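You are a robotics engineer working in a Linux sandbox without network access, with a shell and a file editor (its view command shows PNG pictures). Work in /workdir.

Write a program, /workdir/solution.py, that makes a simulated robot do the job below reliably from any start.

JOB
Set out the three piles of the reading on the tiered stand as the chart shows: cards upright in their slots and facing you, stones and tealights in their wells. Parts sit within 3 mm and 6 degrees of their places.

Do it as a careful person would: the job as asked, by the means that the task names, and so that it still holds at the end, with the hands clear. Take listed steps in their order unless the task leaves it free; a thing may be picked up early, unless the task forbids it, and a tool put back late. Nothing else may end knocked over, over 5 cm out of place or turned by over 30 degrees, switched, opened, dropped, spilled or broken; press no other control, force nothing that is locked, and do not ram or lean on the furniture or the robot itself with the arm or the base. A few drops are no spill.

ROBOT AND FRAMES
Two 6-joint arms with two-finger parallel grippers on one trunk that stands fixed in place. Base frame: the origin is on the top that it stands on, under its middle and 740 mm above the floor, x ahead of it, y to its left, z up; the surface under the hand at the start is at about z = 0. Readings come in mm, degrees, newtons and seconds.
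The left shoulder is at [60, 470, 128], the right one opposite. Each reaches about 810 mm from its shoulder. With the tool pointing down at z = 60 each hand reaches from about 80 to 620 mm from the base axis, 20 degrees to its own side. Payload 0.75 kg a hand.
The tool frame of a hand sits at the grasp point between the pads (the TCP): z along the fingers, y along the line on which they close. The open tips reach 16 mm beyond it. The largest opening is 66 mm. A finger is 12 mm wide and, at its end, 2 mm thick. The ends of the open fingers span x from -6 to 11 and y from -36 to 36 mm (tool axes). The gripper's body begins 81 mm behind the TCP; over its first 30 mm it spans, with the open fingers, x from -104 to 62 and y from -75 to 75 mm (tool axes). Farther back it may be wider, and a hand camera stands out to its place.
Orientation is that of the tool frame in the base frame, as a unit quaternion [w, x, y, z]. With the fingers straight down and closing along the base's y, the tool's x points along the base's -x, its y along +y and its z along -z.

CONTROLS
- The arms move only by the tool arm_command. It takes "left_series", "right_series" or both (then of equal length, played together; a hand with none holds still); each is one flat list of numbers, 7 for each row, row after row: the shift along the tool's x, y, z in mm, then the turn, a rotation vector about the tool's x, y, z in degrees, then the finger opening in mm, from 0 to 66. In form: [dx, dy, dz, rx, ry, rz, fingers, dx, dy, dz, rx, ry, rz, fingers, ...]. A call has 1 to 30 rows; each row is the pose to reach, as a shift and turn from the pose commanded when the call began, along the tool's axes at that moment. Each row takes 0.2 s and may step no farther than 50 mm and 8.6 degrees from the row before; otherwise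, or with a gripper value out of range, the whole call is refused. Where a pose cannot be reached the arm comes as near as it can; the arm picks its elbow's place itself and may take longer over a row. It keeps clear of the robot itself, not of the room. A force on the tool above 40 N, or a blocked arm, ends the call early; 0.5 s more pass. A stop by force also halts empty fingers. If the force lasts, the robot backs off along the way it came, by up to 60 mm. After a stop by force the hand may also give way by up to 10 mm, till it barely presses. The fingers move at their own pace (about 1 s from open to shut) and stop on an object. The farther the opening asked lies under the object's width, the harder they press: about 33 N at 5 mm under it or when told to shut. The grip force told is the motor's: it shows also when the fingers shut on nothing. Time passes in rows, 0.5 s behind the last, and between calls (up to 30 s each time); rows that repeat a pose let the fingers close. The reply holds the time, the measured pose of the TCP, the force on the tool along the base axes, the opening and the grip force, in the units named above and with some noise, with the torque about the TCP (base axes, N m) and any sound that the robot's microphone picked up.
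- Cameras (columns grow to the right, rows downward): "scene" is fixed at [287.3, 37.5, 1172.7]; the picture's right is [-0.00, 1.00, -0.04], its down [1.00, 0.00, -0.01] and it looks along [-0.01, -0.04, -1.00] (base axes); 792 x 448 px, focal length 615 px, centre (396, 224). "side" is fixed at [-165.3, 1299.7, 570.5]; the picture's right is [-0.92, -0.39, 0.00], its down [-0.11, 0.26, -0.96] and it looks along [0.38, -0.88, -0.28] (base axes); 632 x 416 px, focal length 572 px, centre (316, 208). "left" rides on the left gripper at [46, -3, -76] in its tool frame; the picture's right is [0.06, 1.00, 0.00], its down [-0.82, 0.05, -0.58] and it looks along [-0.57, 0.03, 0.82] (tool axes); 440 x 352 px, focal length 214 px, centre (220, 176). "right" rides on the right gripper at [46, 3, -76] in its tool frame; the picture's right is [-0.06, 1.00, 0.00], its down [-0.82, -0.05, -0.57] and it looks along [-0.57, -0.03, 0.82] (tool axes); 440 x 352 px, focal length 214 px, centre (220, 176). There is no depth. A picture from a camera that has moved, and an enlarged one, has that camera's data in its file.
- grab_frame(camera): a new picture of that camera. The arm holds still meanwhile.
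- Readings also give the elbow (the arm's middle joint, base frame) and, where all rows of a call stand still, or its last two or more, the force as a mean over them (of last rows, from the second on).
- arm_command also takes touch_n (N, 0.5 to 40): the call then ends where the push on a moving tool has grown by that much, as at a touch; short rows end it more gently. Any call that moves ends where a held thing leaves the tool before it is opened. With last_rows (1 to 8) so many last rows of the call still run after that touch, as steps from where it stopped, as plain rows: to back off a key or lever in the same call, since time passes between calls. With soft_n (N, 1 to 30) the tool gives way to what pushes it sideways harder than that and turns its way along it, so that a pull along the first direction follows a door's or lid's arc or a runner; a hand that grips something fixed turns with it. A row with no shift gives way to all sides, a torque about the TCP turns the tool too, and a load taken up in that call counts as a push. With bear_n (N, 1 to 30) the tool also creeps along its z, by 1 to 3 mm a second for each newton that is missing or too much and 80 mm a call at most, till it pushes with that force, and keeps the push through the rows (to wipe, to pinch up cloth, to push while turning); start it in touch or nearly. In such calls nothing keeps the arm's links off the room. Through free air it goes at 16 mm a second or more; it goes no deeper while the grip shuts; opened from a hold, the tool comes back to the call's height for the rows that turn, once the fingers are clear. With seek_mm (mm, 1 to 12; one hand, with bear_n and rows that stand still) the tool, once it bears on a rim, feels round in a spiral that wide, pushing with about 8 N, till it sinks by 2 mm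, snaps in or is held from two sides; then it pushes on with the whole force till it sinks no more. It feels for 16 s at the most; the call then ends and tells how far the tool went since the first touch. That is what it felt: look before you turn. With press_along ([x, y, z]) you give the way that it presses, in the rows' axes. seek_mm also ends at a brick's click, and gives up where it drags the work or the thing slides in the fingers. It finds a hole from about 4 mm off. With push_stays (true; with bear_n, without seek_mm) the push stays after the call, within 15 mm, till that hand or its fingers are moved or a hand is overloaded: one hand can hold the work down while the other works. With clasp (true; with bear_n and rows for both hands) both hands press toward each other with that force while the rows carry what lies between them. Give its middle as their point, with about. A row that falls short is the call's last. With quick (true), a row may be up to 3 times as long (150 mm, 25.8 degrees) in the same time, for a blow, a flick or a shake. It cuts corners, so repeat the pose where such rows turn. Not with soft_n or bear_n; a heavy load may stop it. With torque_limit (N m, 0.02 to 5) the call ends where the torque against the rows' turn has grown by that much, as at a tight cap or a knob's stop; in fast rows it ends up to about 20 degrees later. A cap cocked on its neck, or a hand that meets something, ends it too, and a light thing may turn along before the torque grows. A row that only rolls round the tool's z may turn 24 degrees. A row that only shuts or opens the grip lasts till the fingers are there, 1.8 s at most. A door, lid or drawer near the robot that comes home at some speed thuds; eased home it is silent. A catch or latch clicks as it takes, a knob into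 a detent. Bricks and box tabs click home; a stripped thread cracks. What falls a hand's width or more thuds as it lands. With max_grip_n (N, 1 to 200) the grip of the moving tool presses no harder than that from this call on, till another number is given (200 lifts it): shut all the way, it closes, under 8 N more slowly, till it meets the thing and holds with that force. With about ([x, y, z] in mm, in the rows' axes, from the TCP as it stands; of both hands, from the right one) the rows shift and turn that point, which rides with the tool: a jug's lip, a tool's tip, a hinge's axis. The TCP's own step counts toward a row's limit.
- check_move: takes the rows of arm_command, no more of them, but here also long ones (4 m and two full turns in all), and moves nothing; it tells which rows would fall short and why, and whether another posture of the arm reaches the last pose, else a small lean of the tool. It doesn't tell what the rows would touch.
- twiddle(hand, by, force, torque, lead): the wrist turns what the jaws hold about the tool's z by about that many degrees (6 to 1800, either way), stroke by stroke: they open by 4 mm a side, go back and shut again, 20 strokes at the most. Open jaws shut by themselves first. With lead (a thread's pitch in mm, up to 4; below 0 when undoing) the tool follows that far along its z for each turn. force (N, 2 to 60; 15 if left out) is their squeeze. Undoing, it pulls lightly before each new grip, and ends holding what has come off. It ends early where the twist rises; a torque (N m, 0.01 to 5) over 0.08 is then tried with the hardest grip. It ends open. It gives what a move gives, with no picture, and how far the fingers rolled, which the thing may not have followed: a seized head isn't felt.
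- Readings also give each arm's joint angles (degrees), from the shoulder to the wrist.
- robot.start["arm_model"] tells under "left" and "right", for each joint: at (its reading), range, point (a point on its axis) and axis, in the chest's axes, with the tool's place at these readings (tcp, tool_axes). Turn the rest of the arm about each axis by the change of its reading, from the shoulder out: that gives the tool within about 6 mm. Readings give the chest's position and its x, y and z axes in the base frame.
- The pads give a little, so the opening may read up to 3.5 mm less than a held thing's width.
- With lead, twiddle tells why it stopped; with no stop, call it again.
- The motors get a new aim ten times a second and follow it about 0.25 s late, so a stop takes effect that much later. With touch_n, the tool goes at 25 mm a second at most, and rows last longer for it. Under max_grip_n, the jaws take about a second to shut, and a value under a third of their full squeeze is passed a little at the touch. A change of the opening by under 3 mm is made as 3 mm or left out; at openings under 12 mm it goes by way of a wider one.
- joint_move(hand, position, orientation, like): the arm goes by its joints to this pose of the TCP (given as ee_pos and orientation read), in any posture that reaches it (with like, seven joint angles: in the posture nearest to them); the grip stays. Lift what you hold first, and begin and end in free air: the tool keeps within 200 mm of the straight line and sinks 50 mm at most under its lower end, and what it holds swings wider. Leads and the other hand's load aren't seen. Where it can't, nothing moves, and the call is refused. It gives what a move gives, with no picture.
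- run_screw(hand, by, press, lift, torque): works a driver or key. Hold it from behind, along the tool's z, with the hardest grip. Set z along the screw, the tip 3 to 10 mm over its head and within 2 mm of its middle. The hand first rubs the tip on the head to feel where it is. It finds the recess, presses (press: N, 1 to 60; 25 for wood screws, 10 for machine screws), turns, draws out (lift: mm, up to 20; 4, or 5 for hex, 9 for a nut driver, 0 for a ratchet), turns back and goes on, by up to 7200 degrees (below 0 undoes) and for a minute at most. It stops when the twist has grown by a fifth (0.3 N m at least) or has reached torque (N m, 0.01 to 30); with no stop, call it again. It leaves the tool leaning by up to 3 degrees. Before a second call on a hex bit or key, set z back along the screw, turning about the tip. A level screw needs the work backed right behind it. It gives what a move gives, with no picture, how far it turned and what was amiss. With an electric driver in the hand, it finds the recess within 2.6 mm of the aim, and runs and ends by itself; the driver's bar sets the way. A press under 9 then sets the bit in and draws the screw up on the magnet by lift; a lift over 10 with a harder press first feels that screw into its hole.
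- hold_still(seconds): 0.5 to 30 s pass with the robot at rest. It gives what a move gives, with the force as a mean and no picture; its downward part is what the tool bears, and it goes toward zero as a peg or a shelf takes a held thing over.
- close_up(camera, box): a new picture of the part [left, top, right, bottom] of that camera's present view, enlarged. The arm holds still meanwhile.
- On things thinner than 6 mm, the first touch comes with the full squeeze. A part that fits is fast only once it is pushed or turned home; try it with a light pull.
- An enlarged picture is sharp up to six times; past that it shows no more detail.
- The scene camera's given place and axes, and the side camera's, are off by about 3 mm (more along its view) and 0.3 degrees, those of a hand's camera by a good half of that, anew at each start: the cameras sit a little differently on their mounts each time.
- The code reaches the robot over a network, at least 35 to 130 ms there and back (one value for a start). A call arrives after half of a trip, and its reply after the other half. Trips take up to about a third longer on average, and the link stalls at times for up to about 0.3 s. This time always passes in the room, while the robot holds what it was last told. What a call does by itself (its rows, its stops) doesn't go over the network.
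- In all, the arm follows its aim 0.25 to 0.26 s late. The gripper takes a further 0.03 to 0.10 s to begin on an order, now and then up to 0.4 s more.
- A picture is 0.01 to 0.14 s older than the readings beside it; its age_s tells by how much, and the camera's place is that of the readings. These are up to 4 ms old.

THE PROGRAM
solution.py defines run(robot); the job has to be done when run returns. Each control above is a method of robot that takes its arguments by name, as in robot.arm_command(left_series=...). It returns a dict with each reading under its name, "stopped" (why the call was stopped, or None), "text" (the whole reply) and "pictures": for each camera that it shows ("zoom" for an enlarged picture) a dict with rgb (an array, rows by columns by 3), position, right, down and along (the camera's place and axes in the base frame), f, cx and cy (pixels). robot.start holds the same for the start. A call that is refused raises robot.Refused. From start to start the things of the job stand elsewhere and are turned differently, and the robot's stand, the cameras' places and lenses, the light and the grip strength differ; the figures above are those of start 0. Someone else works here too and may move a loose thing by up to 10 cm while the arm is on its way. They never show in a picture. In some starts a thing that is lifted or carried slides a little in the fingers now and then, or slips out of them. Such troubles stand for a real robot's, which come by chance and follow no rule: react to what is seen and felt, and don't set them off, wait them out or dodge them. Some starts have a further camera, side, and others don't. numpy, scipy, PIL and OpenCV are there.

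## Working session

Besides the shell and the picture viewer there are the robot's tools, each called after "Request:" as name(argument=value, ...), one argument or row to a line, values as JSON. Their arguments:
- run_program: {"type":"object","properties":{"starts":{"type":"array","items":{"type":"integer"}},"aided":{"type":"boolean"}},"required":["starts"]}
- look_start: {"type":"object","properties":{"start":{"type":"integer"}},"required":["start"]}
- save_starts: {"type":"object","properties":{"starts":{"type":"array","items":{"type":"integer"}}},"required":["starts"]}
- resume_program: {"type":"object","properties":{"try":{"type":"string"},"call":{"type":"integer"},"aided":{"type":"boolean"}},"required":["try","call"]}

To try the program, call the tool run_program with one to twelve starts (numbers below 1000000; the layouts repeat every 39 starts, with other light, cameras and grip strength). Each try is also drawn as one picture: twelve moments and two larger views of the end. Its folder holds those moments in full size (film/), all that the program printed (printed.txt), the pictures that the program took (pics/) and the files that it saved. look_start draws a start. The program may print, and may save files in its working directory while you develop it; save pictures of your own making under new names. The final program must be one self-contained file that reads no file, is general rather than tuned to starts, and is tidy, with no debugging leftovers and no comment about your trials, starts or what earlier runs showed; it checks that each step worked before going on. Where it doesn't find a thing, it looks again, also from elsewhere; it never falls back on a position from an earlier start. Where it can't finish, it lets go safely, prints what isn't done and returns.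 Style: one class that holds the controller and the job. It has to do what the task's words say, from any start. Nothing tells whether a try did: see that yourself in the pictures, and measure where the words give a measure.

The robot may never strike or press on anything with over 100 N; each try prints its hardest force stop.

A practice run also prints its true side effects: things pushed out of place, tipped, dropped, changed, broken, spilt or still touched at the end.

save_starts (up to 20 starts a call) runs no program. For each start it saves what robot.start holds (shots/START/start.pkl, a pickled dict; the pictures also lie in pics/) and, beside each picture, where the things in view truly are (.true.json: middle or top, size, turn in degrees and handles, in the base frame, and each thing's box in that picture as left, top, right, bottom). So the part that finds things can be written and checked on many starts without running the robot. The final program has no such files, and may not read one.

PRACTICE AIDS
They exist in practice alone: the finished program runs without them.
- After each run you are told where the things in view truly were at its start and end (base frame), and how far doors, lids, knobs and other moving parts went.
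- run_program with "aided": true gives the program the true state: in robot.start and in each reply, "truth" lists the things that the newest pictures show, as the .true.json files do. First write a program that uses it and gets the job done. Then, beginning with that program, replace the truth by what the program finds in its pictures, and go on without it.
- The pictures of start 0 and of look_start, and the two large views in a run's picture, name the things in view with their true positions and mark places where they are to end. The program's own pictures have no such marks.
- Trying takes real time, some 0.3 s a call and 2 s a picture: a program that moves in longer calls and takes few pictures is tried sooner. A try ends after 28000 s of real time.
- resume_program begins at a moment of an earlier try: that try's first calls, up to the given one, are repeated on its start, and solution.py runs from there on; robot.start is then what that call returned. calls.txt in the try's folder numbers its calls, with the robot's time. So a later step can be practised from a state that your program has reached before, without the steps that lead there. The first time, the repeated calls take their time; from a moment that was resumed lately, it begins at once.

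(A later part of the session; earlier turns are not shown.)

```bash
cd /workdir && cat src/d_motion.py
```

```text
# --------------------------------------------------------------------------
# The controller and the job

# What is unknown about an arm, and by how much: joint offsets, shoulder place,
# camera mount (shift, turn) and how the joints give under their load.
UNKNOWNS = np.r_[1.5, 1.5, 1.5, 3, 3, 3, 8, 8, 4, 1.5, 1.5, 1.5, 0.2, 0.2, 0.2,
                 0.01, 0.35, 0.3, 0.2, 0.2, 0.01]
# Lines of sight of a hand's camera, in tool axes: over the open fingers, and between them.
SIGHTS = unit([(-0.16, 0.0, 1.0), (-0.36, 0.0, 1.0)])
# Rough mm of hand travel for a degree of each joint.
TRAVEL = np.array([8.0, 8.0, 6.0, 4.0, 4.0, 3.0])
# Handling: the middle of the pads in the tool's frame, where they take a thing,
# how far the fingers open beyond it, and how high it is lifted.
PAD, FINGERTIP = np.array([1.0, 0.0, 8.0]), 16.0
GRIP_HEIGHT = {"card": CARD_HEIGHT - 14, "stone": 21.0, "tealight": 15.0}
OPEN_WIDTHS = {"card": 16.0, "stone": 44.0, "tealight": 54.0}
LET_GO_WIDTHS = {"card": 18.0, "stone": 40.0, "tealight": 50.0}
PICK_RISE, PUT_RISE = 45.0, 28.0
# What it costs, in the planner's units, to set a thing down on the way.
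STOPOVER_COST = 7.0


class Reading:
    """Drives both arms and lays out the reading."""

    def __init__(self, robot):
        self.robot = robot
        self.arms = [self.new_arm(name, side) for name, side in (("left", 1), ("right", -1))]
        self.stand = self.chart = self.scene_pose = None
        self.things, self.racks, self.greys = [], [], {}
        self.surveyed = False
        self.random = np.random.default_rng(0)
        self.take(robot.start)
        for arm in self.arms:
            arm.mount = invert(arm.read) @ given_pose(robot.start["pictures"][arm.name])
            arm.asked = min(max(arm.width, 0.0), WIDEST)

    def new_arm(self, name, side):
        start = self.robot.start
        shoulder = np.add(start["chest position"], start["arm_model"][name]["point"][1])
        return Record(name=name, side=side, base=shoulder, shoulder=shoulder, held=None,
                      error=np.zeros(len(UNKNOWNS)), sightings=[], command=None,
                      goal=None, lean=np.zeros(6), adrift=True)

    def other(self, arm):
        return self.arms[arm is self.arms[0]]

    # ---- readings

    def take(self, reply):
        """Keep the readings of a reply."""
        for arm in self.arms:
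            if arm.name + "_ee_pos" in reply:
                w, x, y, z = reply[arm.name + "_orientation"]
                arm.read = frame(reply[arm.name + "_ee_pos"],
                                 Rotation.from_quat([x, y, z, w]).as_matrix())
                arm.joints = reply[arm.name + "_joint angles"]
                arm.width, arm.squeeze = reply[arm.name + "_width"], reply[arm.name + "_grip_force"]
            self.correct(arm)
        return reply

    def correct(self, arm):
        """Work out an arm's true angles and tool pose from its readings."""
        arm.read_q = inverse(arm.base, arm.read)
        arm.shoulder = arm.base + arm.error[6:9]
        arm.q = arm.read_q + self.offsets(arm.error, arm.read_q)
        arm.tool = forward(arm.shoulder, arm.q)

    @staticmethod
    def offsets(error, q):
        return error[:6] + error[15:] * joint_loads(q)

    def camera_pose(self, arm, error, read_q):
        tool = forward(arm.base + error[6:9], read_q + self.offsets(error, read_q))
        return tool @ nudged(arm.mount, error[9:15])

    # ---- the room

    def hand_balls(self, arm, width=None):
        balls = gripper_balls(arm.width if width is None else width, 6.0)
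        if arm.held is None:
            return balls
        load = thing_balls(arm.held.kind)
        return np.vstack([balls, np.c_[place(invert(arm.grip), load[:, :3]), load[:, 3]]])

    def balls_now(self, arm):
        return arm_balls(arm.shoulder, arm.q[None], self.hand_balls(arm))[0]

    def furniture(self):
        """The solids that block a view."""
        solids = stand_solids(self.stand) if self.stand is not None else []
        if self.chart is not None:
            half = CHART_WIDTH / 2 + 2
            solids.append(solid(self.chart, (0, -half, -12), (12, half, CHART_HEIGHT + 2)))
        return solids + [solid(rack, (-10, -57, -10), (10, 57, RACK_DEPTH)) for rack in self.racks]

    def loose(self, skip=()):
        carried = [arm.held for arm in self.arms]
        return [thing_solid(thing.kind, thing.pose,
                            0.0 if thing.exact or thing.kind == "card" else 5.0)
                for thing in self.things
                if thing.pose is not None and not any(thing is s for s in (*skip, *carried))]

    def blockers(self, skip=()):
        return self.furniture() + self.loose(skip)

    def ground(self):
        """The table and the mat on it."""
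        solids = [solid(frame(), (-400, -900, -99), (900, 900, 0))]
        if self.stand is not None:
            solids.append(solid(self.stand, (MAT_FRONT, -MAT_HALF_WIDTH, -9),
                                (MAT_BACK, MAT_HALF_WIDTH, MAT_TOP)))
        return solids

    def obstacles(self, skip=()):
        world = frame()
        solids = [solid(world, (-52, -52, 0), (52, 52, 1200), True),
                  solid(world, (-400, -52, 0), (0, 52, 1200)),
                  solid(world, (725, -900, 0), (900, 900, 1200)),
                  solid(world, (-400, -900, 0), (900, -635, 1200)),
                  solid(world, (-400, 790, 0), (900, 900, 1200))]
        solids += [solid(frame(arm.shoulder * [1, 1, 0]), (-r, -r, 0), (r, r, top), True)
                   for arm in self.arms for r, top in ((112, 22), (62, 170))]
        return solids + self.ground() + self.blockers(skip) + self.unexplored(skip)

    def unexplored(self, wanted):
        """Room that counts as filled: the table's far ends, unless a wanted thing lies
        there, and wherever the chart and the cards may be while they are not yet found."""
        solids = []
        if self.chart is None:
            solids.append(solid(frame((490, 0, 0), turn(1, 25.0)), (0, -420, 0), (99, 420, 320)))
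        if not self.surveyed:
            return solids + [solid(frame(), (150, -560, 0), (520, 560, 160))]
        for side in (-1, 1):
            end = solid(self.stand @ frame((160, side * 660, 0)), (-160, -140, 0), (160, 140, 72))
            spots = [[(*thing.pose[:3, 3], 30)] for thing in wanted if thing.pose is not None]
            if not spots or clearance(np.array(spots), [end]).min() > 0:
                solids.append(end)
        return solids

    def gaps(self, arm, q, hand_balls, solids):
        """An arm's clearance from the solids and the other arm, at each row of angles."""
        balls = arm_balls(arm.shoulder, np.atleast_2d(q), hand_balls)
        return np.minimum(clearance(balls[:, :-3], solids),
                          ball_clearance(balls, self.balls_now(self.other(arm))) - 8)

    # ---- moving

    def anchor(self, arm, rise=0.0):
        """Make the commanded pose known by naming one outright."""
        arm.adrift = False
        self.assume_command(arm)
        for lift in (rise, 0.0):
            pose = shifted(arm.command, lift * UP)
            x, y, z, w = Rotation.from_matrix(pose[:3, :3]).as_quat().tolist()
            try:
                self.take(self.robot.joint_move(hand=arm.name, position=pose[:3, 3].tolist(),
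                                                orientation=[w, x, y, z], like=arm.joints))
            except self.robot.Refused:
                continue
            arm.command, arm.goal = pose, arm.q
            return

    def assume_command(self, arm):
        arm.command = forward(arm.base, arm.read_q - droop(arm.q))
        arm.goal, arm.lean = arm.q, np.zeros(6)

    def send(self, arm, poses, widths=None):
        """Command some poses in one call."""
        rows = [[*difference(arm.command, pose), width]
                for pose, width in zip(poses, widths or [arm.asked] * len(poses))]
        reply = self.take(self.robot.arm_command(
            **{arm.name + "_series": np.round(rows, 4).ravel().tolist()}))
        arm.command = poses[-1]
        if reply["stopped"]:
            for each in self.arms:
                self.assume_command(each)
                each.adrift = True
            raise Trouble(f"the {arm.name} arm was {reply['stopped']}")

    def play(self, arm, path, width=None):
        """Run through rows of true angles, leading each joint by its droop and friction."""
        if arm.adrift:
            self.anchor(arm)
        arm.asked = arm.asked if width is None else float(width)
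        poses = [arm.command]
        for q in path:
            arm.lean = np.clip(0.5 * arm.lean + (q - arm.goal) / 0.08, -1, 1)
            arm.goal = q
            pose = forward(arm.base, q - self.offsets(arm.error, q - arm.error[:6]) - droop(q)
                           + friction(q) * arm.lean)
            step = difference(poses[-1], pose)
            parts = int(max(np.linalg.norm(step[:3]) / 49, np.linalg.norm(step[3:]) / 8.4)) + 1
            poses += [nudged(poses[-1], step * i / parts) for i in range(1, parts)] + [pose]
        for first in range(1, len(poses), 30):
            self.send(arm, poses[first:first + 30])

    @staticmethod
    def eased(length, pace):
        """Shares of a way for each row, starting and ending slowly."""
        rows = int(np.ceil(np.pi / 2 * length / pace)) + 1
        return (1 - np.cos(np.pi * np.arange(1, rows + 1) / rows)) / 2

    def route(self, arm, target, width, margin=14.0):
        """Way points in joint space that keep clear of everything."""
        hand, solids = self.hand_balls(arm, max(width, arm.width)), self.obstacles()
        ends = np.array([arm.q, target])
        nodes = [ends]
        tools = forward(arm.shoulder, ends)
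        nodes += [inverse(arm.shoulder, shifted(tools, rise * UP)) for rise in (35, 80, 140)]
        blend = self.random.uniform(-0.1, 1.1, (90, 1))
        nodes.append(ends[0] + blend * (ends[1] - ends[0]) + [0, -12, 0, 0, 0, 0]
                     + self.random.normal(size=(90, 6)) * [12, 14, 18, 10, 10, 10])
        nodes = np.vstack(nodes)
        usable = in_range(nodes) & (self.gaps(arm, nodes, hand, solids) > margin)
        usable[:2] = True
        nodes = nodes[usable]
        end_gaps = self.gaps(arm, ends, hand, solids)
        lengths = np.linalg.norm((nodes[:, None] - nodes) * TRAVEL, axis=-1)
        costs, checked = lengths + 120, np.zeros(lengths.shape, bool)
        for _ in range(250):
            _, before = dijkstra(costs, indices=1, return_predecessors=True)
            if before[0] < 0:
                break
            way = [0]
            while way[-1] != 1:
                way.append(before[way[-1]])
            for i, j in zip(way, way[1:]):
                if checked[i, j]:
                    continue
                q = np.linspace(nodes[i], nodes[j], int(lengths[i, j] / 14) + 2)
                away = np.linalg.norm((q[:, None] - ends) * TRAVEL, axis=-1)
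                wanted = np.minimum(margin, (end_gaps - 2 + 0.1 * away).min(1))
                if (self.gaps(arm, q, hand, solids) < wanted).any():
                    costs[i, j] = costs[j, i] = 0
                    break
                checked[i, j] = checked[j, i] = True
            else:
                return nodes[way]
        if margin > 8:
            return self.route(arm, target, width, margin - 3)
        raise Trouble(f"the {arm.name} arm finds no free way")

    def travel(self, arm, target, width=None):
        """Go through free air to these joint angles."""
        width = arm.asked if width is None else width
        way, path = self.route(arm, target, width), []
        for a, b in zip(way, way[1:]):
            poses = forward(arm.shoulder, np.linspace(a, b, 6))
            steps = np.array([difference(*pair) for pair in zip(poses, poses[1:])])
            length = max(np.linalg.norm(steps[:, :3], axis=1).sum(),
                         5.5 * np.linalg.norm(steps[:, 3:], axis=1).sum())
            path += list(a + self.eased(length, 44)[:, None] * (b - a))
        self.play(arm, path, width)
        if np.linalg.norm((arm.q - target) * TRAVEL) > 12:
            self.anchor(arm)
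            self.play(arm, np.linspace(arm.q, target, 4)[1:])

    def line(self, arm, start, end, pace):
        """Rows of joint angles for a straight way between two tool poses."""
        step = difference(start, end)
        length = max(np.linalg.norm(step[:3]), 3 * np.linalg.norm(step[3:]))
        return inverse(arm.shoulder, np.array([nudged(start, share * step)
                                               for share in self.eased(length, pace)]))

    def glide(self, arm, pose, pace=14.0, width=None):
        """Go straight to a tool pose."""
        self.play(arm, self.line(arm, forward(arm.shoulder, arm.goal), pose, pace), width)

    def shift(self, arm, step, aside=0.0):
        """Go straight on by a step from where the tool is, keeping its trim."""
        path = self.line(arm, arm.tool, shifted(arm.tool, step), 5.0)
        self.play(arm, path + arm.goal - arm.q + aside)

    @staticmethod
    def wrist_step(arm, pose, point, within):
        """A step of the joints that brings a point of the tool's frame plumb over where it is
        in that tool pose, or None if it is there.  The big joints stick and jump, so this is
        left to the wrist."""
        def misses(q):
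            tool = forward(arm.shoulder, q)
            return np.r_[(place(tool, point) - place(pose, point))[:2] / within,
                         rotation_vector(tool[:3, :3] @ pose[:3, :3].T)[2] / 1.2]

        miss = misses(arm.q)
        if np.linalg.norm(miss) < 1:
            return None
        slopes = np.transpose([misses(arm.q + d) - miss for d in 0.01 * np.eye(6)[3:]]) / 0.01
        step = np.linalg.solve(slopes.T @ slopes + 0.05 * np.eye(3), -slopes.T @ miss)
        return np.r_[0, 0, 0, np.clip(0.7 * step, -2, 2)]

    def trim(self, arm, pose, point, within=0.8):
        """Bring a point of the tool's frame plumb over where it is in that tool pose."""
        arm.goal = np.r_[arm.q[:3], arm.goal[3:]]
        for attempt in range(5):
            step = self.wrist_step(arm, pose, point, within * (1 + 0.15 * attempt))
            if step is None:
                break
            self.play(arm, [arm.goal + step])

    def set_fingers(self, arm, *widths):
        """Move the fingers to each of these openings in turn."""
        if arm.adrift:
            self.anchor(arm)
        arm.asked = widths[-1]
        self.send(arm, [arm.command] * (len(widths) + 1), [*widths, arm.asked])

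    def relax(self, arm):
        """Stop pressing on whatever the hand touches."""
        arm.goal, arm.lean = arm.q, np.zeros(6)
        self.play(arm, [arm.goal])

    def park(self, arm):
        rest = np.array([-8.0 * arm.side, -28, 105, 0, 100, -8.0 * arm.side])
        if np.abs(arm.q - rest).max() > 6:
            self.travel(arm, rest)
```

```bash
cd /workdir && cat src/f_handle.py src/g_job.py
```

```text
    # ---- planning a carry

    def slot(self, step, pile):
        x = STEP_START + (step + 0.5) * STEP_DEPTH
        return Record(pose=self.stand @ frame((x, PILE_YS[pile], STEP_TOPS[step] - SLOT_DEPTH)),
                      depth=SLOT_DEPTH)

    def well(self, kind, pile):
        well = WELLS[kind]
        return Record(pose=self.stand @ frame((WELL_X, PILE_YS[pile] + well.y,
                                               TRAY_TOP - well.depth)), depth=well.depth)

    def stopovers(self, thing):
        """Free places where a thing can be set down, to be taken again in another way."""
        if thing.kind == "card":
            stops = [self.slot(step, pile) for step in range(3) for pile in range(3)]
        else:
            stops, (radius, _, half) = [], HALF_SIZES[thing.kind]
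            for x, y, level in [(-160, y, 0) for y in (-130, 0, 130)] + [
                    (0, y, MAT_TOP) for y in (-238, 238)]:
                spot = place(self.stand, (x, y, level))
                poses = [pose_about(thing.kind, spot + half * UP)]
                if thing.kind == "stone":
                    poses += [pose_about(thing.kind, spot + radius * UP, axes[:, 0])
                              for axes in turn(2, np.arange(0, 360, 45))]
                stops += [Record(pose=pose, depth=0.0) for pose in poses]
        middles = [[(*middle_of(thing.kind, stop.pose), 0)] for stop in stops]
        gaps = clearance(np.array(middles), self.loose([thing]))
        return [stop for stop, gap in zip(stops, gaps) if gap > (18 if stop.depth else 40)]

    @staticmethod
    def grips(kind):
        """Tool poses in a thing's frame, and a cost for each."""
        if kind == "card":
            tilt, yaw, across = [a.ravel() for a in np.meshgrid(
                np.arange(-50, 51, 10), (-90, 90), (-28, -14, 0, 14, 28))]
        else:
            tilt = np.arange(-120, 121, 7.5) if kind == "stone" else np.arange(-45, 46, 7.5)
            yaw = across = 0 * tilt
        axes = pointing_down(yaw, tilt)
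        pads = np.c_[0 * across, across, 0 * across + GRIP_HEIGHT[kind]]
        return frame(pads - axes @ PAD, axes), np.abs(across) / 40

    def reach_costs(self, arm, thing, pose, grips, width, rise):
        """Cost and tool pose of each grip on a thing at a pose, for each spin about its axis."""
        spins = frame(axes=turn(2, np.arange(0, 360, 360 if thing.kind == "card" else 15)))
        tools = pose @ spins[:, None] @ grips
        rises = np.array([0, 0.35, 1])[:, None, None, None] * rise * UP
        q = inverse(arm.shoulder, shifted(tools[None], rises))
        slant, askew = angle_between(tools[..., :3, 2], -UP), np.abs(tools[..., 2, 1])
        usable = in_range(q).all(0) & (np.ptp(q, axis=0).max(-1) < 30) & (slant < 70) & (askew < 0.5)
        gap = np.full(usable.shape, -1.0)
        if usable.any():
            hand = gripper_balls(width, 6.0)
            balls = arm_balls(arm.shoulder, q[:, usable].reshape(-1, 6), hand)
            gap[usable] = clearance(balls[:, :-3], self.obstacles([thing])).reshape(3, -1).min(0)
        q = q[2]
        cost = (np.maximum(0, 7 - gap) ** 2 / 6 + np.maximum(0, 55 - q[..., 2]) ** 2 / 300
                + np.maximum(0, 40 - q[..., 4]) / 12 + (q[..., 3] / 90) ** 2
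                + (q[..., 5] / 170) ** 6 + 8 * askew + (slant / 48) ** 2)
        return np.where(gap > 0.8, cost, np.inf), tools

    def put_costs(self, arm, thing, target, grips):
        lift = min(target.depth, 6)
        costs, tools = self.reach_costs(arm, thing, shifted(target.pose, lift * UP), grips,
                                        LET_GO_WIDTHS[thing.kind], target.depth + PUT_RISE - lift)
        return costs, shifted(tools, -lift * UP)

    def plan(self, thing):
        """The next leg of a thing's best way to its goal: the arm, the grip and the target."""
        grips, own_costs = self.grips(thing.kind)
        picks = [self.reach_costs(arm, thing, thing.pose, grips, OPEN_WIDTHS[thing.kind],
                                  PICK_RISE)
                 for arm in self.arms]

        def costs_at(target):
            return np.array([self.put_costs(arm, thing, target, grips)[0].min(0)
                             for arm in self.arms])

        def leg(target, put_costs):
            costs = own_costs + np.array([costs.min(0) for costs, _ in picks]) + put_costs
            which, grip = np.unravel_index(costs.argmin(), costs.shape)
            spin = picks[which][0][:, grip].argmin()
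            return Record(cost=costs.min(), arm=self.arms[which], target=target,
                          grip=invert(thing.pose) @ picks[which][1][spin, grip])

        at_goal = costs_at(thing.goal)
        legs = [leg(thing.goal, at_goal)]
        if legs[0].cost > STOPOVER_COST:
            for stop in self.stopovers(thing):
                at_stop = costs_at(stop)
                legs.append(leg(stop, at_stop + STOPOVER_COST + (own_costs + at_stop + at_goal).min()))
        best = min(legs, key=lambda leg: leg.cost)
        return best if np.isfinite(best.cost) else None

    # ---- taking a thing

    def holding(self, arm):
        if arm.held.kind == "card":
            return arm.width < 4 and arm.squeeze > 1.12 * arm.idle_squeeze
        width = 2 * HALF_SIZES[arm.held.kind][0]
        return width - 7 < arm.width < width + 5

    def fit_near(self, view, part, pose, spread):
        """The fit of a part that is right before a hand's camera, or None."""
        self.classify(view)
        inside = paint(np.zeros(view.classes.shape, np.uint8), view,
                       place(pose, ring_points(part.kind)), 1) > 0
        own = inside & coloured_like(view, part)
        if own.sum() <= 0.2 * inside.sum():
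            return None
        set_likeness(view, np.median(view.colours[own], axis=0))
        scale = view.f / np.linalg.norm(middle_of(part.kind, pose) - view.pose[:3, 3])
        radii = np.maximum(2, scale * np.geomspace(2 * spread[0], 1.5, 5))
        fit = fit_edges([Record(**{**vars(view), "balls": ()})], partial(outline_edges, part.kind),
                        pose, spread, radii, self.blockers([part]), max(0.8, 0.45 * scale))
        self.fitted("near", view, part, fit)
        return fit if fit.share > 0.35 else None

    def pick(self, arm, thing, grip):
        """Take a thing and lift it clear."""
        self.park(self.other(arm))
        if thing.kind == "card":
            self.measure_card(arm, thing)
        self.travel(arm, inverse(arm.shoulder, shifted(thing.pose @ grip, PICK_RISE * UP)),
                    OPEN_WIDTHS[thing.kind])
        if thing.kind != "card":
            self.aim_at(arm, thing)
        tool = thing.pose @ grip
        thing.exact = False
        self.glide(arm, tool, 10.0)
        self.trim(arm, tool, PAD, 1.0)
        inside = invert(arm.tool) @ thing.pose
        self.set_fingers(arm, 0.0)
        arm.held, arm.grip = thing, invert(squared(thing.kind, inside))
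        self.stage("shut", arm)
        if not self.holding(arm):
            raise Trouble(f"the fingers have missed {thing.name}")
        self.relax(arm)
        self.glide(arm, shifted(arm.tool, PICK_RISE * UP), 10.0)

    def stage(self, *what):
        pass

    def aim_at(self, arm, part):
        """From just above a part, make sure that it is there and take aim once more."""
        middle = middle_of(part.kind, part.pose)
        view = self.zoom(arm, box_corners(middle, 34), 2.0)
        fit = self.fit_near(view, part, part.pose, (4, 4, 4, 1, 1, 1))
        if fit is not None:
            step = on_level(view, project(view, middle_of(part.kind, fit.pose)), middle[2]) - middle
            if np.linalg.norm(step) < 9:
                part.pose = shifted(part.pose, step)
                return
        part.exact = False
        raise Trouble(f"{part.name} has been moved")

    # ---- setting a thing down

    def post_watcher(self, arm, target):
        """Bring the other hand's camera to where it sees a card go into a slot."""
        watcher = self.other(arm)
        points = place(target.pose, [(-3, y, z) for y in (-40, 0, 40) for z in (22, 70, 110, 150)])
        wishes = self.ahead(*[(1, arm.side * across, -down) for across, down in (
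            (1.3, 1.0), (1.0, 0.9), (1.7, 1.3), (1.3, 1.6), (0.7, 1.0), (1.0, 1.8), (0.3, 1.2))])
        return watcher if self.face(watcher, points, wishes, (280, 320, 250, 370)) else None

    def gauge(self, arm, watcher):
        """Measure how the load hangs in the hand, and where it is against the stand."""
        thing, pose = arm.held, arm.tool @ invert(arm.grip)
        if not self.holding(arm):
            raise Trouble(f"{thing.name} has slipped")
        if watcher is None:
            return
        view, load = self.look(watcher), [thing_solid(thing.kind, pose, 2.0)]
        if thing.kind == "card":
            self.steady(view, 0.6, load)
            pose = self.fit_card(view, thing, pose, (4, 8, 6, 4, 0.8, 0.8), 16)
            if pose is not None:
                arm.grip = arm.aim = invert(pose) @ arm.tool
        else:
            firm, loose = [self.fit_near(view, thing, pose, spread) for spread in (
                (1.2, 1.2, 1.2, 0.7, 0.7, 0.01), (5, 5, 5, 10, 10, 0.01))]
            fit = loose if loose and (not firm or loose.count > firm.count + 10) else firm
            pose = pose if fit is None else fit.pose
            before = invert(view.pose) @ pose
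            self.steady(view, 0.3, load)
            arm.grip, arm.aim = invert(pose) @ arm.tool, invert(view.pose @ before) @ arm.tool
        self.stage("gauged", arm)

    def hover(self, arm, watcher, pose):
        """Bring the load to a pose, correcting by sight."""
        for _ in range(4):
            self.glide(arm, pose @ arm.aim, 10.0)
            self.gauge(arm, watcher)
            miss = difference(pose, arm.tool @ invert(arm.aim))
            if np.linalg.norm(miss[:2]) < 3.5 and np.linalg.norm(miss[3:5]) < 2:
                return
        if np.linalg.norm(miss[:3]) > 10:
            self.relax(arm)
            raise Trouble(f"something is in the way of {arm.held.name}")

    def lower(self, arm, pose, depth):
        """Lower the load till it bears; whether it has gone in, rather than on the rim.
        A card's foot is eased against the near wall of its slot on the way."""
        tool, foot = pose @ arm.aim, invert(arm.aim)[:3, 3]

        def height():
            return place(arm.tool, foot)[2] - pose[2, 3]

        def lag():
            return (arm.tool - forward(arm.shoulder, arm.goal))[2, 3]

        self.shift(arm, (depth + 3.5 - height()) * UP)
        self.trim(arm, tool, foot, 0.6)
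        free, aside = lag(), None
        for _ in range(16):
            before = height()
            self.shift(arm, -3.5 * UP, 0.0 if aside is None else aside)
            inside = height() < min(0.55 * depth, 5) or not depth
            self.stage("down", arm, height(), lag() - free)
            stalled = before - height() < 1.3 and lag() - free > (3.5 if inside else 7)
            if stalled or lag() - free > 10 or height() < -10:
                break
            if depth == SLOT_DEPTH and height() < depth - 4:
                aside = self.wrist_step(arm, shifted(tool, -3 * pose[:3, 0]), foot, 0.9)
        self.relax(arm)
        return inside

    def stand_up(self, arm, watcher, card, seat):
        """Tip a card that leans back between the open fingers upright.

        Its slot leaves a card room to lean too far, and it stays up only if it is quite
        plumb.  With its foot at the near wall, that wall stops it just there.
        """
        tip = np.array([1.0, 0.0, FINGERTIP])
        off = place(invert(seat) @ arm.tool, tip)[0]
        self.trim(arm, shifted(arm.tool, (-3 - off) * seat[:3, 0]), tip, 0.6)
        for width in (12.0, 9.5, 7.0, 4.5):
            self.set_fingers(arm, width, LET_GO_WIDTHS["card"])
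            if watcher is None:
                break
            self.see_card(watcher, card)
            self.stage("toss", arm, card, seat, width, place(invert(seat) @ arm.tool, tip)[0])
            if card.exact and difference(seat, card.pose)[4] < 1.3:
                break

    def put(self, arm, target):
        """Set the load down in a place, let go and draw back."""
        thing, arm.aim = arm.held, arm.grip
        costs, tools = self.put_costs(arm, thing, target, arm.grip[None])
        if not np.isfinite(costs.min()):
            raise Trouble(f"there is no way to set {thing.name} down as it is held")
        seat = tools[costs.argmin(), 0] @ invert(arm.grip)
        pose = seat @ frame(axes=turn(1, 2.0 * (thing.kind == "card")))
        self.travel(arm, inverse(arm.shoulder,
                                 shifted(pose @ arm.grip, (target.depth + PUT_RISE) * UP)))
        watcher = self.post_watcher(arm, target) if thing.kind == "card" else arm
        self.gauge(arm, watcher)
        for x, y in ((0, 0), (0, 0), (2, 0), (-2, 0), (0, 2), (0, -2), (3.5, 0), (-3.5, 0)):
            trial = shifted(pose, self.ahead((x, y, 0))[0])
            self.hover(arm, watcher, shifted(trial, (target.depth + 10) * UP))
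            if self.lower(arm, trial, target.depth):
                break
            self.shift(arm, 8 * UP)
        else:
            self.shift(arm, PUT_RISE * UP)
            raise Trouble(f"{thing.name} does not go in")
        self.stage("seated", arm)
        self.set_fingers(arm, LET_GO_WIDTHS[thing.kind])
        arm.held, thing.pose = None, seat
        if thing.kind == "card":
            self.stand_up(arm, watcher, thing, seat)
        self.glide(arm, shifted(arm.tool, PICK_RISE * UP))
        if thing.kind == "card" and watcher is not None:
            self.see_card(watcher, thing)
        self.stage("off", arm, thing)

    # ---- the job

    def in_place(self, thing):
        """Whether a thing has been seen to sit in its slot or well."""
        if thing.pose is None or not thing.exact:
            return False
        miss = middle_of(thing.kind, thing.pose) - middle_of(thing.kind, thing.goal.pose)
        tilt = angle_between(thing.pose[:3, 2], UP)
        return np.linalg.norm(miss) < 2.6 and tilt < 5

    def locate(self, thing):
        """Make sure that a thing's exact pose is known."""
        if thing.kind == "card":
            if thing.pose is None:
                raise Trouble(f"{thing.name} is not to be seen")
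            if not thing.exact:
                arm = self.nearest_arm(thing.pose)
                self.park(self.other(arm))
                self.measure_card(arm, thing)
            return
        if thing.pose is None:
            for arm in self.arms:
                self.park(arm)
            self.find_parts()
        if thing.pose is None:
            raise Trouble(f"{thing.name} is not to be seen")
        if not thing.exact:
            self.measure_part(thing)

    def nearest_arm(self, pose):
        return min(self.arms, key=lambda arm: np.linalg.norm(arm.shoulder - pose[:3, 3]))

    def carry(self, thing, leg):
        """Take a thing along one leg; if it will not go there, set it down elsewhere."""
        arm = leg.arm
        try:
            self.pick(arm, thing, leg.grip)
            for target in (leg.target, leg.target, *self.stopovers(thing)):
                try:
                    return self.put(arm, target)
                except Trouble as trouble:
                    if arm.held is None or not self.holding(arm):
                        raise
                    print(trouble)
        finally:
            self.free_hand(arm)

    def free_hand(self, arm):
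        """After a mishap, open an empty hand and draw it back."""
        if arm.adrift:
            self.anchor(arm)
        if arm.held is not None:
            thing, arm.held = arm.held, None
            thing.exact = False
            self.set_fingers(arm, OPEN_WIDTHS[thing.kind])
            self.glide(arm, shifted(arm.tool, PICK_RISE * UP))

    def bring(self, thing):
        """Bring a thing to its place, leg by leg, and see that it sits there."""
        for _ in range(6):
            try:
                self.locate(thing)
                thing.done = self.in_place(thing)
                leg = None if thing.done else self.plan(thing)
                self.stage("plan", leg, thing)
                if leg is None:
                    return
                self.carry(thing, leg)
            except Trouble as trouble:
                print(trouble)

    def in_turn(self):
        """What is left to do: the parts first, then the cards, the longest reach first."""
        def rank(thing):
            if thing.pose is None:
                return 2, 0
            if thing.kind != "card":
                return 0, thing.pose[0, 3]
            return 1, -np.linalg.norm((self.nearest_arm(thing.pose).shoulder
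                                       - thing.goal.pose[:3, 3])[:2])

        return sorted((thing for thing in self.things if not thing.done), key=rank)

    def lay_out(self):
        self.survey()
        for _ in range(3):
            for thing in self.in_turn():
                self.bring(thing)
        for arm in self.arms:
            self.park(arm)
        for thing in self.in_turn():
            print(f"Not done: {thing.name}")


def run(robot):
    Reading(robot).lay_out()
```

Request:
run_program(
  starts=[1,2,3,5,6,8,9,22],
  aided=true,
)

```text
start 1: the program ran to its end; ended at 1071 s after 753 calls; force stops 0; side effects: none; picture: runs/021_start1/film.png
truly, at the start (base frame, mm): moon card middle [312.0, -345.0, 82.0], turned -90.0 degrees; flame card middle [282.0, 345.0, 82.0], turned -90.0 degrees; leaf card middle [382.0, 345.0, 82.0], turned -90.0 degrees; heart card middle [432.0, -345.0, 82.0], turned -90.0 degrees; sun card middle [252.0, -345.0, 82.0], turned -90.0 degrees; star card middle [432.0, 345.0, 82.0], turned -90.0 degrees; river card middle [332.0, 345.0, 82.0], turned -90.0 degrees; key card middle [372.0, -345.0, 82.0], turned -90.0 degrees; feather card middle [232.0, 345.0, 82.0], turned -90.0 degrees; jade marker middle [289.0, -218.0, 30.0], turned -2.0 degrees; yellow tealight middle [164.0, 244.0, 16.0], turned 156.0 degrees; rose quartz marker middle [270.0, 235.0, 30.0], turned 109.0 degrees; teal tealight middle [435.0, -226.0, 17.0], turned -80.0 degrees; lapis marker middle [561.0, 362.0, 21.0], turned -179.0 degrees; pink tealight middle [437.0, -164.0, 17.0], turned 154.0 degrees; sun cloth middle [439.0, 564.0, 25.0], its own corners [[325.0, 579.0, 54.0], [368.0, 530.0, 1.0], [599.0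, 545.0, 15.0], [464.0, 706.0, 12.0]], 31% lying open
truly, at the end (base frame, mm): moon card middle [371.0, 119.0, 138.0], turned -90.0 degrees; flame card middle [371.0, 1.0, 138.0], turned -90.0 degrees; leaf card middle [371.0, -120.0, 138.0], turned -90.0 degrees; heart card middle [329.0, 118.0, 113.0], turned -90.0 degrees; sun card middle [329.0, 1.0, 113.0], turned -90.0 degrees; star card middle [329.0, -119.0, 113.0], turned -90.0 degrees; river card middle [288.0, 117.0, 88.0], turned -90.0 degrees; key card middle [287.0, 1.0, 88.0], turned -90.0 degrees; feather card middle [287.0, -117.0, 88.0], turned -90.0 degrees; jade marker middle [289.0, -218.0, 30.0], turned -2.0 degrees; yellow tealight middle [162.0, 244.0, 15.0], turned 156.0 degrees; rose quartz marker middle [270.0, 235.0, 30.0], turned 109.0 degrees; teal tealight middle [435.0, -226.0, 17.0], turned -80.0 degrees; lapis marker middle [561.0, 362.0, 21.0], turned -179.0 degrees; pink tealight middle [437.0, -164.0, 17.0], turned 154.0 degrees; sun cloth middle [439.0, 564.0, 25.0], its own corners [[325.0, 579.0, 54.0], [368.0, 530.0, 1.0], [599.0, 545.0, 15.0], [464.0, 706.0, 12.0]], 31% lying open
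calls 753 pics 131 t 1071 real 855 cpu 26

start 2: the program ran to its end; ended at 1301 s after 1182 calls; force stops 0; side effects: spread moon is still touched; picture: runs/021_start2/film.png
truly, at the start (base frame, mm): moon card middle [312.0, -345.0, 82.0], turned -90.0 degrees; flame card middle [282.0, 345.0, 82.0], turned -90.0 degrees; leaf card middle [382.0, 345.0, 82.0], turned -90.0 degrees; heart card middle [432.0, -345.0, 82.0], turned -90.0 degrees; sun card middle [252.0, -345.0, 82.0], turned -90.0 degrees; star card middle [432.0, 345.0, 82.0], turned -90.0 degrees; river card middle [332.0, 345.0, 82.0], turned -90.0 degrees; key card middle [372.0, -345.0, 82.0], turned -90.0 degrees; feather card middle [232.0, 345.0, 82.0], turned -90.0 degrees; jade marker middle [421.0, -215.0, 30.0], turned 62.0 degrees; yellow tealight middle [177.0, 236.0, 17.0], turned -1.0 degrees; rose quartz marker middle [375.0, 248.0, 30.0], turned -118.0 degrees; teal tealight middle [243.0, -237.0, 17.0], turned 90.0 degrees; lapis marker middle [445.0, 158.0, 30.0], turned -10.0 degrees; pink tealight middle [441.0, -157.0, 17.0], turned 15.0 degrees; tiered stand middle [291.0, 0.0, 46.0], turned -90.0 degrees
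truly, at the end (base frame, mm): moon card middle [372.0, -119.0, 138.0], turned -90.0 degrees; flame card middle [282.0, 345.0, 82.0], turned -90.0 degrees; leaf card middle [382.0, 345.0, 82.0], turned -90.0 degrees; heart card middle [432.0, -345.0, 82.0], turned -90.0 degrees; sun card middle [252.0, -345.0, 82.0], turned -90.0 degrees; star card middle [432.0, 345.0, 82.0], turned -90.0 degrees; river card middle [332.0, 345.0, 82.0], turned -90.0 degrees; key card middle [372.0, -345.0, 82.0], turned -90.0 degrees; feather card middle [232.0, 345.0, 82.0], turned -90.0 degrees; yellow tealight middle [177.0, 236.0, 17.0], turned -1.0 degrees; rose quartz marker middle [375.0, 248.0, 30.0], turned -118.0 degrees; teal tealight middle [243.0, -237.0, 17.0], turned 90.0 degrees; lapis marker middle [445.0, 158.0, 30.0], turned -10.0 degrees; pink tealight middle [441.0, -157.0, 17.0], turned 15.0 degrees; tiered stand middle [290.0, 0.0, 46.0], turned -90.0 degrees; card work board middle [313.0, 0.0, 14.0], turned -90.0 degrees
the top card of pile 1 does not go in
the top card of pile 1 does not go in
the top card of pile 1 does not go in
the top card of pile 1 does not go in
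the top card of pile 1 does not go in
the top card of pile 1 does not go in
the top card of pile 1 does not go in
the top card of pile 1 does not go in
there is no way to set the top card of pile 1 down as it is held
the top card of pile 1 does not go in
ake(self.robot.arm_command(
                      ~~~~~~~~~~~~~~~~~~~~~~^
        **{arm.name + "_series": np.round(rows, 4).ravel().tolist()}))
        ^^^^^^^^^^^^^^^^^^^^^^^^^^^^^^^^^^^^^^^^^^^^^^^^^^^^^^^^^^^^^
  File "solution.py", line 1945, in f
    if s.t>s.limit: raise KeyError('budget')
                    ^^^^^^^^^^^^^^^^^^^^^^^^
KeyError: 'budget'

During handling of the above exception, another exception occurred:

Traceback (most recent call last):
  File "solution.py", line 2005, in debug_run
    try: f(j)
         ~^^^
  File "solution.py", line 2021, in cards_only
    if leg: j.carry(c,leg)
            ~~~~~~~^^^^^^^
  File "solution.py", line 1877, in carry
    self.free_hand(arm)
    ~~~~~~~~~~~~~~^^^^^
  File "solution.py", line 1886, in free_hand
    self.set_fingers(arm, OPEN_WIDTHS[thing.kind])
    ~~~~~~~~~~~~~~~~^^^^^^^^^^^^^^^^^^^^^^^^^^^^^^
  File "solution.py", line 1112, in set_fingers
    self.send(arm, [arm.command] * (len(widths) + 1), [*widths, arm.asked])
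    ~~~~~~~~~^^^^^^^^^^^^^^^^^^^^^^^^^^^^^^^^^^^^^^^^^^^^^^^^^^^^^^^^^^^^^^
  File "solution.py", line 978, in send
    reply = self.take(self.robot.arm_command(
                      ~~~~~~~~~~~~~~~~~~~~~~^
  File "solution.py", line 1945, in f
    if s.t>s.limit: raise KeyError('budget')
                    ^^^^^^^^^^^^^^^^^^^^^^^^
KeyError: 'budget'

calls 1184 pics 145 t 1301 real 1387 cpu 25

start 3: the program ran to its end; ended at 778 s after 591 calls; force stops 0; side effects: none; picture: runs/021_start3/film.png
truly, at the start (base frame, mm): moon card middle [313.0, -345.0, 82.0], turned -90.0 degrees; flame card middle [283.0, 345.0, 82.0], turned -90.0 degrees; leaf card middle [383.0, 345.0, 82.0], turned -90.0 degrees; heart card middle [433.0, -345.0, 82.0], turned -90.0 degrees; sun card middle [253.0, -345.0, 82.0], turned -90.0 degrees; star card middle [433.0, 345.0, 82.0], turned -90.0 degrees; river card middle [333.0, 345.0, 82.0], turned -90.0 degrees; key card middle [373.0, -345.0, 82.0], turned -90.0 degrees; feather card middle [233.0, 345.0, 82.0], turned -90.0 degrees; jade marker middle [480.0, -161.0, 15.0], turned 130.0 degrees; yellow tealight middle [358.0, 235.0, 17.0], turned -134.0 degrees; rose quartz marker middle [115.0, 160.0, 15.0], turned 47.0 degrees; teal tealight middle [243.0, -237.0, 17.0], turned 90.0 degrees; lapis marker middle [473.0, 47.0, 21.0], turned 61.0 degrees; pink tealight middle [436.0, -52.0, 17.0], turned -112.0 degrees; sun cloth middle [439.0, 564.0, 25.0], its own corners [[325.0, 579.0, 54.0], [368.0, 530.0, 1.0], [598.0, 545.0, 15.0], [463.0, 706.0, 12.0]], 31% lying open
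truly, at the end (base frame, mm): moon card middle [370.0, 117.0, 138.0], turned -90.0 degrees; flame card middle [370.0, 1.0, 138.0], turned -90.0 degrees; leaf card middle [370.0, -117.0, 138.0], turned -90.0 degrees; heart card middle [328.0, 116.0, 113.0], turned -90.0 degrees; sun card middle [252.0, -345.0, 82.0], turned -90.0 degrees; star card middle [328.0, -117.0, 113.0], turned -90.0 degrees; river card middle [286.0, 117.0, 88.0], turned -90.0 degrees; key card middle [287.0, 1.0, 88.0], turned -90.0 degrees; feather card middle [286.0, -1.0, 88.0], turned -90.0 degrees; jade marker middle [480.0, -158.0, 15.0], turned 92.0 degrees; yellow tealight middle [357.0, 235.0, 17.0], turned -134.0 degrees; rose quartz marker middle [115.0, 160.0, 15.0], turned 47.0 degrees; teal tealight middle [242.0, -237.0, 17.0], turned 90.0 degrees; lapis marker middle [473.0, 47.0, 21.0], turned 61.0 degrees; pink tealight middle [435.0, -52.0, 17.0], turned -112.0 degrees; sun cloth middle [439.0, 564.0, 25.0], its own corners [[325.0, 579.0, 54.0], [368.0, 530.0, 1.0], [598.0, 545.0, 15.0], [463.0, 706.0, 12.0]], 31% lying open
the right arm was stopped in row 17 (right hand): the arm was blocked (upper arm on something outside); the commanded pose is now the measured one
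the right arm was stopped in row 3 (right hand): the arm was blocked (upper arm on something outside); the commanded pose is now the measured one
the right arm was stopped in row 4 (right hand): the arm was blocked; the commanded pose is now the measured one
sun card the right arm was stopped in row 9 (right hand): the arm was blocked; the commanded pose is now the measured one
the low card of pile 2 does not go in
calls 591 pics 103 t 778 real 748 cpu 18

start 5: the program ran to its end; ended at 1010 s after 834 calls; force stops 0; side effects: none; picture: runs/021_start5/film.png
truly, at the start (base frame, mm): moon card middle [312.0, -445.0, 82.0], turned -90.0 degrees; flame card middle [282.0, 245.0, 82.0], turned -90.0 degrees; leaf card middle [382.0, 245.0, 82.0], turned -90.0 degrees; heart card middle [432.0, -445.0, 82.0], turned -90.0 degrees; sun card middle [252.0, -445.0, 82.0], turned -90.0 degrees; star card middle [432.0, 245.0, 82.0], turned -90.0 degrees; river card middle [332.0, 245.0, 82.0], turned -90.0 degrees; key card middle [372.0, -445.0, 82.0], turned -90.0 degrees; feather card middle [232.0, 245.0, 82.0], turned -90.0 degrees; jade marker middle [435.0, -177.0, 30.0], turned -137.0 degrees; yellow tealight middle [157.0, 143.0, 13.0], turned -164.0 degrees; rose quartz marker middle [294.0, 160.0, 30.0], turned 26.0 degrees; teal tealight middle [243.0, -337.0, 17.0], turned 90.0 degrees; lapis marker middle [582.0, 246.0, 21.0], turned 106.0 degrees; pink tealight middle [432.0, -310.0, 17.0], turned 37.0 degrees; sun cloth middle [439.0, 464.0, 25.0], its own corners [[325.0, 479.0, 54.0], [368.0, 430.0, 1.0], [598.0, 445.0, 15.0], [463.0, 606.0, 12.0]], 31% lying open
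truly, at the end (base frame, mm): moon card middle [376.0, 15.0, 138.0], turned -90.0 degrees; flame card middle [364.0, -100.0, 138.0], turned -90.0 degrees; leaf card middle [285.0, 18.0, 88.0], turned -90.0 degrees; heart card middle [285.0, -100.0, 88.0], turned -90.0 degrees; sun card middle [333.0, -102.0, 113.0], turned -90.0 degrees; star card middle [323.0, 16.0, 113.0], turned -90.0 degrees; river card middle [286.0, 18.0, 98.0], turned -90.0 degrees; key card middle [286.0, -100.0, 88.0], turned -90.0 degrees; feather card middle [279.0, -220.0, 88.0], turned -90.0 degrees; jade marker middle [435.0, -177.0, 30.0], turned -137.0 degrees; yellow tealight middle [154.0, 143.0, 13.0], turned -164.0 degrees; rose quartz marker middle [294.0, 160.0, 30.0], turned 26.0 degrees; teal tealight middle [243.0, -337.0, 17.0], turned 90.0 degrees; lapis marker middle [582.0, 246.0, 21.0], turned 106.0 degrees; pink tealight middle [432.0, -310.0, 17.0], turned 37.0 degrees; sun cloth middle [439.0, 464.0, 25.0], its own corners [[325.0, 479.0, 54.0], [368.0, 430.0, 1.0], [598.0, 445.0, 15.0], [463.0, 606.0, 12.0]], 31% lying open
the middle card of pile 1 does not go in
the middle card of pile 1 does not go in
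the low card of pile 1 does not go in
the low card of pile 1 does not go in
there is no way to set the low card of pile 1 down as it is held
there is no way to set the low card of pile 1 down as it is held
there is no way to set the low card of pile 1 down as it is held
calls 834 pics 132 t 1010 real 925 cpu 22

start 6: the program ran to its end; ended at 1032 s after 680 calls; force stops 0; side effects: none; picture: runs/021_start6/film.png
truly, at the start (base frame, mm): moon card middle [312.0, -345.0, 82.0], turned -90.0 degrees; flame card middle [282.0, 345.0, 82.0], turned -90.0 degrees; leaf card middle [382.0, 345.0, 82.0], turned -90.0 degrees; heart card middle [432.0, -345.0, 82.0], turned -90.0 degrees; sun card middle [252.0, -345.0, 82.0], turned -90.0 degrees; star card middle [432.0, 345.0, 82.0], turned -90.0 degrees; river card middle [332.0, 345.0, 82.0], turned -90.0 degrees; key card middle [372.0, -345.0, 82.0], turned -90.0 degrees; feather card middle [232.0, 345.0, 82.0], turned -90.0 degrees; jade marker middle [291.0, -253.0, 30.0], turned 6.0 degrees; yellow tealight middle [323.0, 237.0, 17.0], turned 90.0 degrees; rose quartz marker middle [202.0, 247.0, 30.0], turned -82.0 degrees; teal tealight middle [243.0, -237.0, 17.0], turned 90.0 degrees; lapis marker middle [432.0, 111.0, 30.0], turned -160.0 degrees; pink tealight middle [345.0, -249.0, 17.0], turned 162.0 degrees; sun cloth middle [439.0, 564.0, 25.0], its own corners [[325.0, 579.0, 54.0], [368.0, 530.0, 1.0], [599.0, 545.0, 15.0], [464.0, 706.0, 12.0]], 31% lying open
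truly, at the end (base frame, mm): moon card middle [371.0, 118.0, 138.0], turned -90.0 degrees; flame card middle [371.0, 1.0, 138.0], turned -90.0 degrees; leaf card middle [371.0, -118.0, 138.0], turned -90.0 degrees; heart card middle [329.0, 117.0, 113.0], turned -90.0 degrees; sun card middle [329.0, -1.0, 113.0], turned -90.0 degrees; star card middle [329.0, -117.0, 113.0], turned -90.0 degrees; river card middle [288.0, 119.0, 88.0], turned -90.0 degrees; key card middle [287.0, -1.0, 88.0], turned -90.0 degrees; feather card middle [287.0, -118.0, 88.0], turned -90.0 degrees; jade marker middle [291.0, -253.0, 30.0], turned 6.0 degrees; yellow tealight middle [323.0, 237.0, 17.0], turned 90.0 degrees; rose quartz marker middle [202.0, 247.0, 30.0], turned -82.0 degrees; teal tealight middle [243.0, -237.0, 17.0], turned 90.0 degrees; lapis marker middle [432.0, 111.0, 30.0], turned -160.0 degrees; pink tealight middle [345.0, -249.0, 17.0], turned 162.0 degrees; sun cloth middle [439.0, 564.0, 25.0], its own corners [[325.0, 579.0, 54.0], [368.0, 530.0, 1.0], [599.0, 545.0, 15.0], [464.0, 706.0, 12.0]], 31% lying open
sun card the right arm was stopped in row 9 (right hand): the arm was blocked; the commanded pose is now the measured one
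calls 680 pics 126 t 1032 real 842 cpu 26

start 8: the program ran to its end; ended at 745 s after 530 calls; force stops 0; side effects: none; picture: runs/021_start8/film.png
truly, at the start (base frame, mm): moon card middle [312.0, -345.0, 82.0], turned -90.0 degrees; flame card middle [282.0, 345.0, 82.0], turned -90.0 degrees; leaf card middle [382.0, 345.0, 82.0], turned -90.0 degrees; heart card middle [432.0, -345.0, 82.0], turned -90.0 degrees; sun card middle [252.0, -345.0, 82.0], turned -90.0 degrees; star card middle [432.0, 345.0, 82.0], turned -90.0 degrees; river card middle [332.0, 345.0, 82.0], turned -90.0 degrees; key card middle [372.0, -345.0, 82.0], turned -90.0 degrees; feather card middle [232.0, 345.0, 82.0], turned -90.0 degrees; jade marker middle [309.0, -218.0, 30.0], turned 163.0 degrees; yellow tealight middle [323.0, 237.0, 17.0], turned 90.0 degrees; rose quartz marker middle [183.0, 241.0, 30.0], turned 4.0 degrees; teal tealight middle [243.0, -237.0, 17.0], turned 90.0 degrees; lapis marker middle [445.0, 102.0, 30.0], turned -102.0 degrees; pink tealight middle [443.0, -135.0, 17.0], turned 180.0 degrees; tiered stand middle [291.0, 0.0, 46.0], turned -90.0 degrees
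truly, at the end (base frame, mm): moon card middle [377.0, 118.0, 138.0], turned -90.0 degrees; flame card middle [371.0, 2.0, 138.0], turned -90.0 degrees; leaf card middle [366.0, -117.0, 138.0], turned -90.0 degrees; heart card middle [329.0, 118.0, 113.0], turned -90.0 degrees; sun card middle [329.0, -1.0, 113.0], turned -90.0 degrees; star card middle [329.0, -117.0, 113.0], turned -90.0 degrees; river card middle [287.0, 119.0, 88.0], turned -90.0 degrees; key card middle [287.0, -1.0, 88.0], turned -90.0 degrees; feather card middle [287.0, -118.0, 88.0], turned -90.0 degrees; jade marker middle [309.0, -218.0, 30.0], turned 163.0 degrees; yellow tealight middle [323.0, 237.0, 17.0], turned 90.0 degrees; rose quartz marker middle [183.0, 241.0, 30.0], turned 4.0 degrees; teal tealight middle [243.0, -237.0, 17.0], turned 90.0 degrees; lapis marker middle [445.0, 102.0, 30.0], turned -102.0 degrees; pink tealight middle [443.0, -135.0, 17.0], turned 180.0 degrees; sun cloth middle [439.0, 564.0, 25.0], its own corners [[325.0, 579.0, 54.0], [368.0, 530.0, 1.0], [598.0, 545.0, 15.0], [463.0, 706.0, 12.0]], 31% lying open
calls 530 pics 91 t 745 real 647 cpu 19

start 9: the program ran to its end; ended at 730 s after 500 calls; force stops 0; side effects: none; picture: runs/021_start9/film.png
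truly, at the start (base frame, mm): moon card middle [312.0, -345.0, 82.0], turned -90.0 degrees; flame card middle [282.0, 345.0, 82.0], turned -90.0 degrees; leaf card middle [382.0, 345.0, 82.0], turned -90.0 degrees; heart card middle [432.0, -345.0, 82.0], turned -90.0 degrees; sun card middle [252.0, -345.0, 82.0], turned -90.0 degrees; star card middle [432.0, 345.0, 82.0], turned -90.0 degrees; river card middle [332.0, 345.0, 82.0], turned -90.0 degrees; key card middle [372.0, -345.0, 82.0], turned -90.0 degrees; feather card middle [232.0, 345.0, 82.0], turned -90.0 degrees; jade marker middle [452.0, -156.0, 30.0], turned -121.0 degrees; yellow tealight middle [347.0, 246.0, 17.0], turned -4.0 degrees; rose quartz marker middle [284.0, 227.0, 30.0], turned -62.0 degrees; teal tealight middle [267.0, -226.0, 17.0], turned 122.0 degrees; lapis marker middle [522.0, 292.0, 21.0], turned -85.0 degrees; pink tealight middle [441.0, -233.0, 17.0], turned 67.0 degrees; sun cloth middle [439.0, 564.0, 25.0], its own corners [[325.0, 579.0, 54.0], [368.0, 530.0, 1.0], [599.0, 545.0, 15.0], [464.0, 706.0, 12.0]], 31% lying open
truly, at the end (base frame, mm): moon card middle [377.0, 117.0, 138.0], turned -90.0 degrees; flame card middle [371.0, 1.0, 138.0], turned -90.0 degrees; leaf card middle [372.0, -117.0, 138.0], turned -90.0 degrees; heart card middle [329.0, 118.0, 113.0], turned -90.0 degrees; sun card middle [329.0, 1.0, 113.0], turned -90.0 degrees; star card middle [329.0, -118.0, 113.0], turned -90.0 degrees; river card middle [288.0, 117.0, 88.0], turned -90.0 degrees; key card middle [287.0, -1.0, 88.0], turned -90.0 degrees; feather card middle [287.0, -117.0, 88.0], turned -90.0 degrees; jade marker middle [452.0, -156.0, 30.0], turned -122.0 degrees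; yellow tealight middle [347.0, 246.0, 17.0], turned -4.0 degrees; rose quartz marker middle [284.0, 227.0, 30.0], turned -62.0 degrees; teal tealight middle [267.0, -226.0, 17.0], turned 122.0 degrees; lapis marker middle [522.0, 292.0, 21.0], turned -85.0 degrees; pink tealight middle [441.0, -233.0, 17.0], turned 67.0 degrees; sun cloth middle [439.0, 564.0, 25.0], its own corners [[325.0, 579.0, 54.0], [368.0, 530.0, 1.0], [599.0, 545.0, 15.0], [464.0, 706.0, 12.0]], 31% lying open
calls 500 pics 97 t 729 real 623 cpu 20

start 22: the program ran to its end; ended at 1204 s after 986 calls; force stops 0; side effects: none; picture: runs/021_start22/film.png
truly, at the start (base frame, mm): moon card middle [312.0, -445.0, 82.0], turned -90.0 degrees; flame card middle [282.0, 245.0, 82.0], turned -90.0 degrees; leaf card middle [382.0, 245.0, 82.0], turned -90.0 degrees; heart card middle [432.0, -445.0, 82.0], turned -90.0 degrees; sun card middle [252.0, -445.0, 82.0], turned -90.0 degrees; star card middle [432.0, 245.0, 82.0], turned -90.0 degrees; river card middle [332.0, 245.0, 82.0], turned -90.0 degrees; key card middle [372.0, -445.0, 82.0], turned -90.0 degrees; feather card middle [232.0, 245.0, 82.0], turned -90.0 degrees; jade marker middle [335.0, -366.0, 30.0], turned -105.0 degrees; yellow tealight middle [277.0, 142.0, 17.0], turned -123.0 degrees; rose quartz marker middle [385.0, 133.0, 30.0], turned 124.0 degrees; teal tealight middle [446.0, -220.0, 17.0], turned 124.0 degrees; lapis marker middle [494.0, 191.0, 21.0], turned 60.0 degrees; pink tealight middle [462.0, -317.0, 16.0], turned -147.0 degrees; sun cloth middle [439.0, 464.0, 25.0], its own corners [[325.0, 479.0, 54.0], [368.0, 430.0, 1.0], [598.0, 445.0, 15.0], [463.0, 606.0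, 12.0]], 31% lying open
truly, at the end (base frame, mm): moon card middle [366.0, 15.0, 138.0], turned -91.0 degrees; flame card middle [375.0, -104.0, 138.0], turned -91.0 degrees; leaf card middle [288.0, 18.0, 88.0], turned -91.0 degrees; heart card middle [327.0, -102.0, 113.0], turned -91.0 degrees; sun card middle [328.0, -102.0, 113.0], turned -91.0 degrees; star card middle [324.0, 15.0, 113.0], turned -91.0 degrees; river card middle [287.0, 19.0, 88.0], turned -91.0 degrees; key card middle [285.0, -102.0, 88.0], turned -91.0 degrees; feather card middle [310.0, -206.0, 63.0], turned -91.0 degrees; jade marker middle [335.0, -366.0, 30.0], turned -105.0 degrees; yellow tealight middle [277.0, 142.0, 17.0], turned -123.0 degrees; rose quartz marker middle [385.0, 133.0, 30.0], turned 124.0 degrees; teal tealight middle [446.0, -220.0, 17.0], turned 124.0 degrees; lapis marker middle [494.0, 191.0, 21.0], turned 60.0 degrees; pink tealight middle [468.0, -317.0, 13.0], turned -151.0 degrees; sun cloth middle [439.0, 464.0, 25.0], its own corners [[325.0, 479.0, 54.0], [368.0, 430.0, 1.0], [598.0, 445.0, 15.0], [463.0, 606.0, 12.0]], 31% lying open
feather card the right arm was stopped in row 21 (right hand): the held thing left the tool; the commanded pose is now the measured one
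   lies {'centre': [303.0, -164.0, 60.0], 'yaw': -86.0, 'tilt': 64} call 146
the middle card of pile 1 does not go in
the middle card of pile 1 does not go in
something is in the way of the middle card of pile 1
the middle card of pile 1 does not go in
river card the low card of pile 1 has slipped
   lies {'centre': [293.0, 20.0, 100.0], 'yaw': -90.0, 'tilt': 4} call 757
the middle card of pile 2 does not go in
calls 986 pics 135 t 1204 real 1370 cpu 25
```

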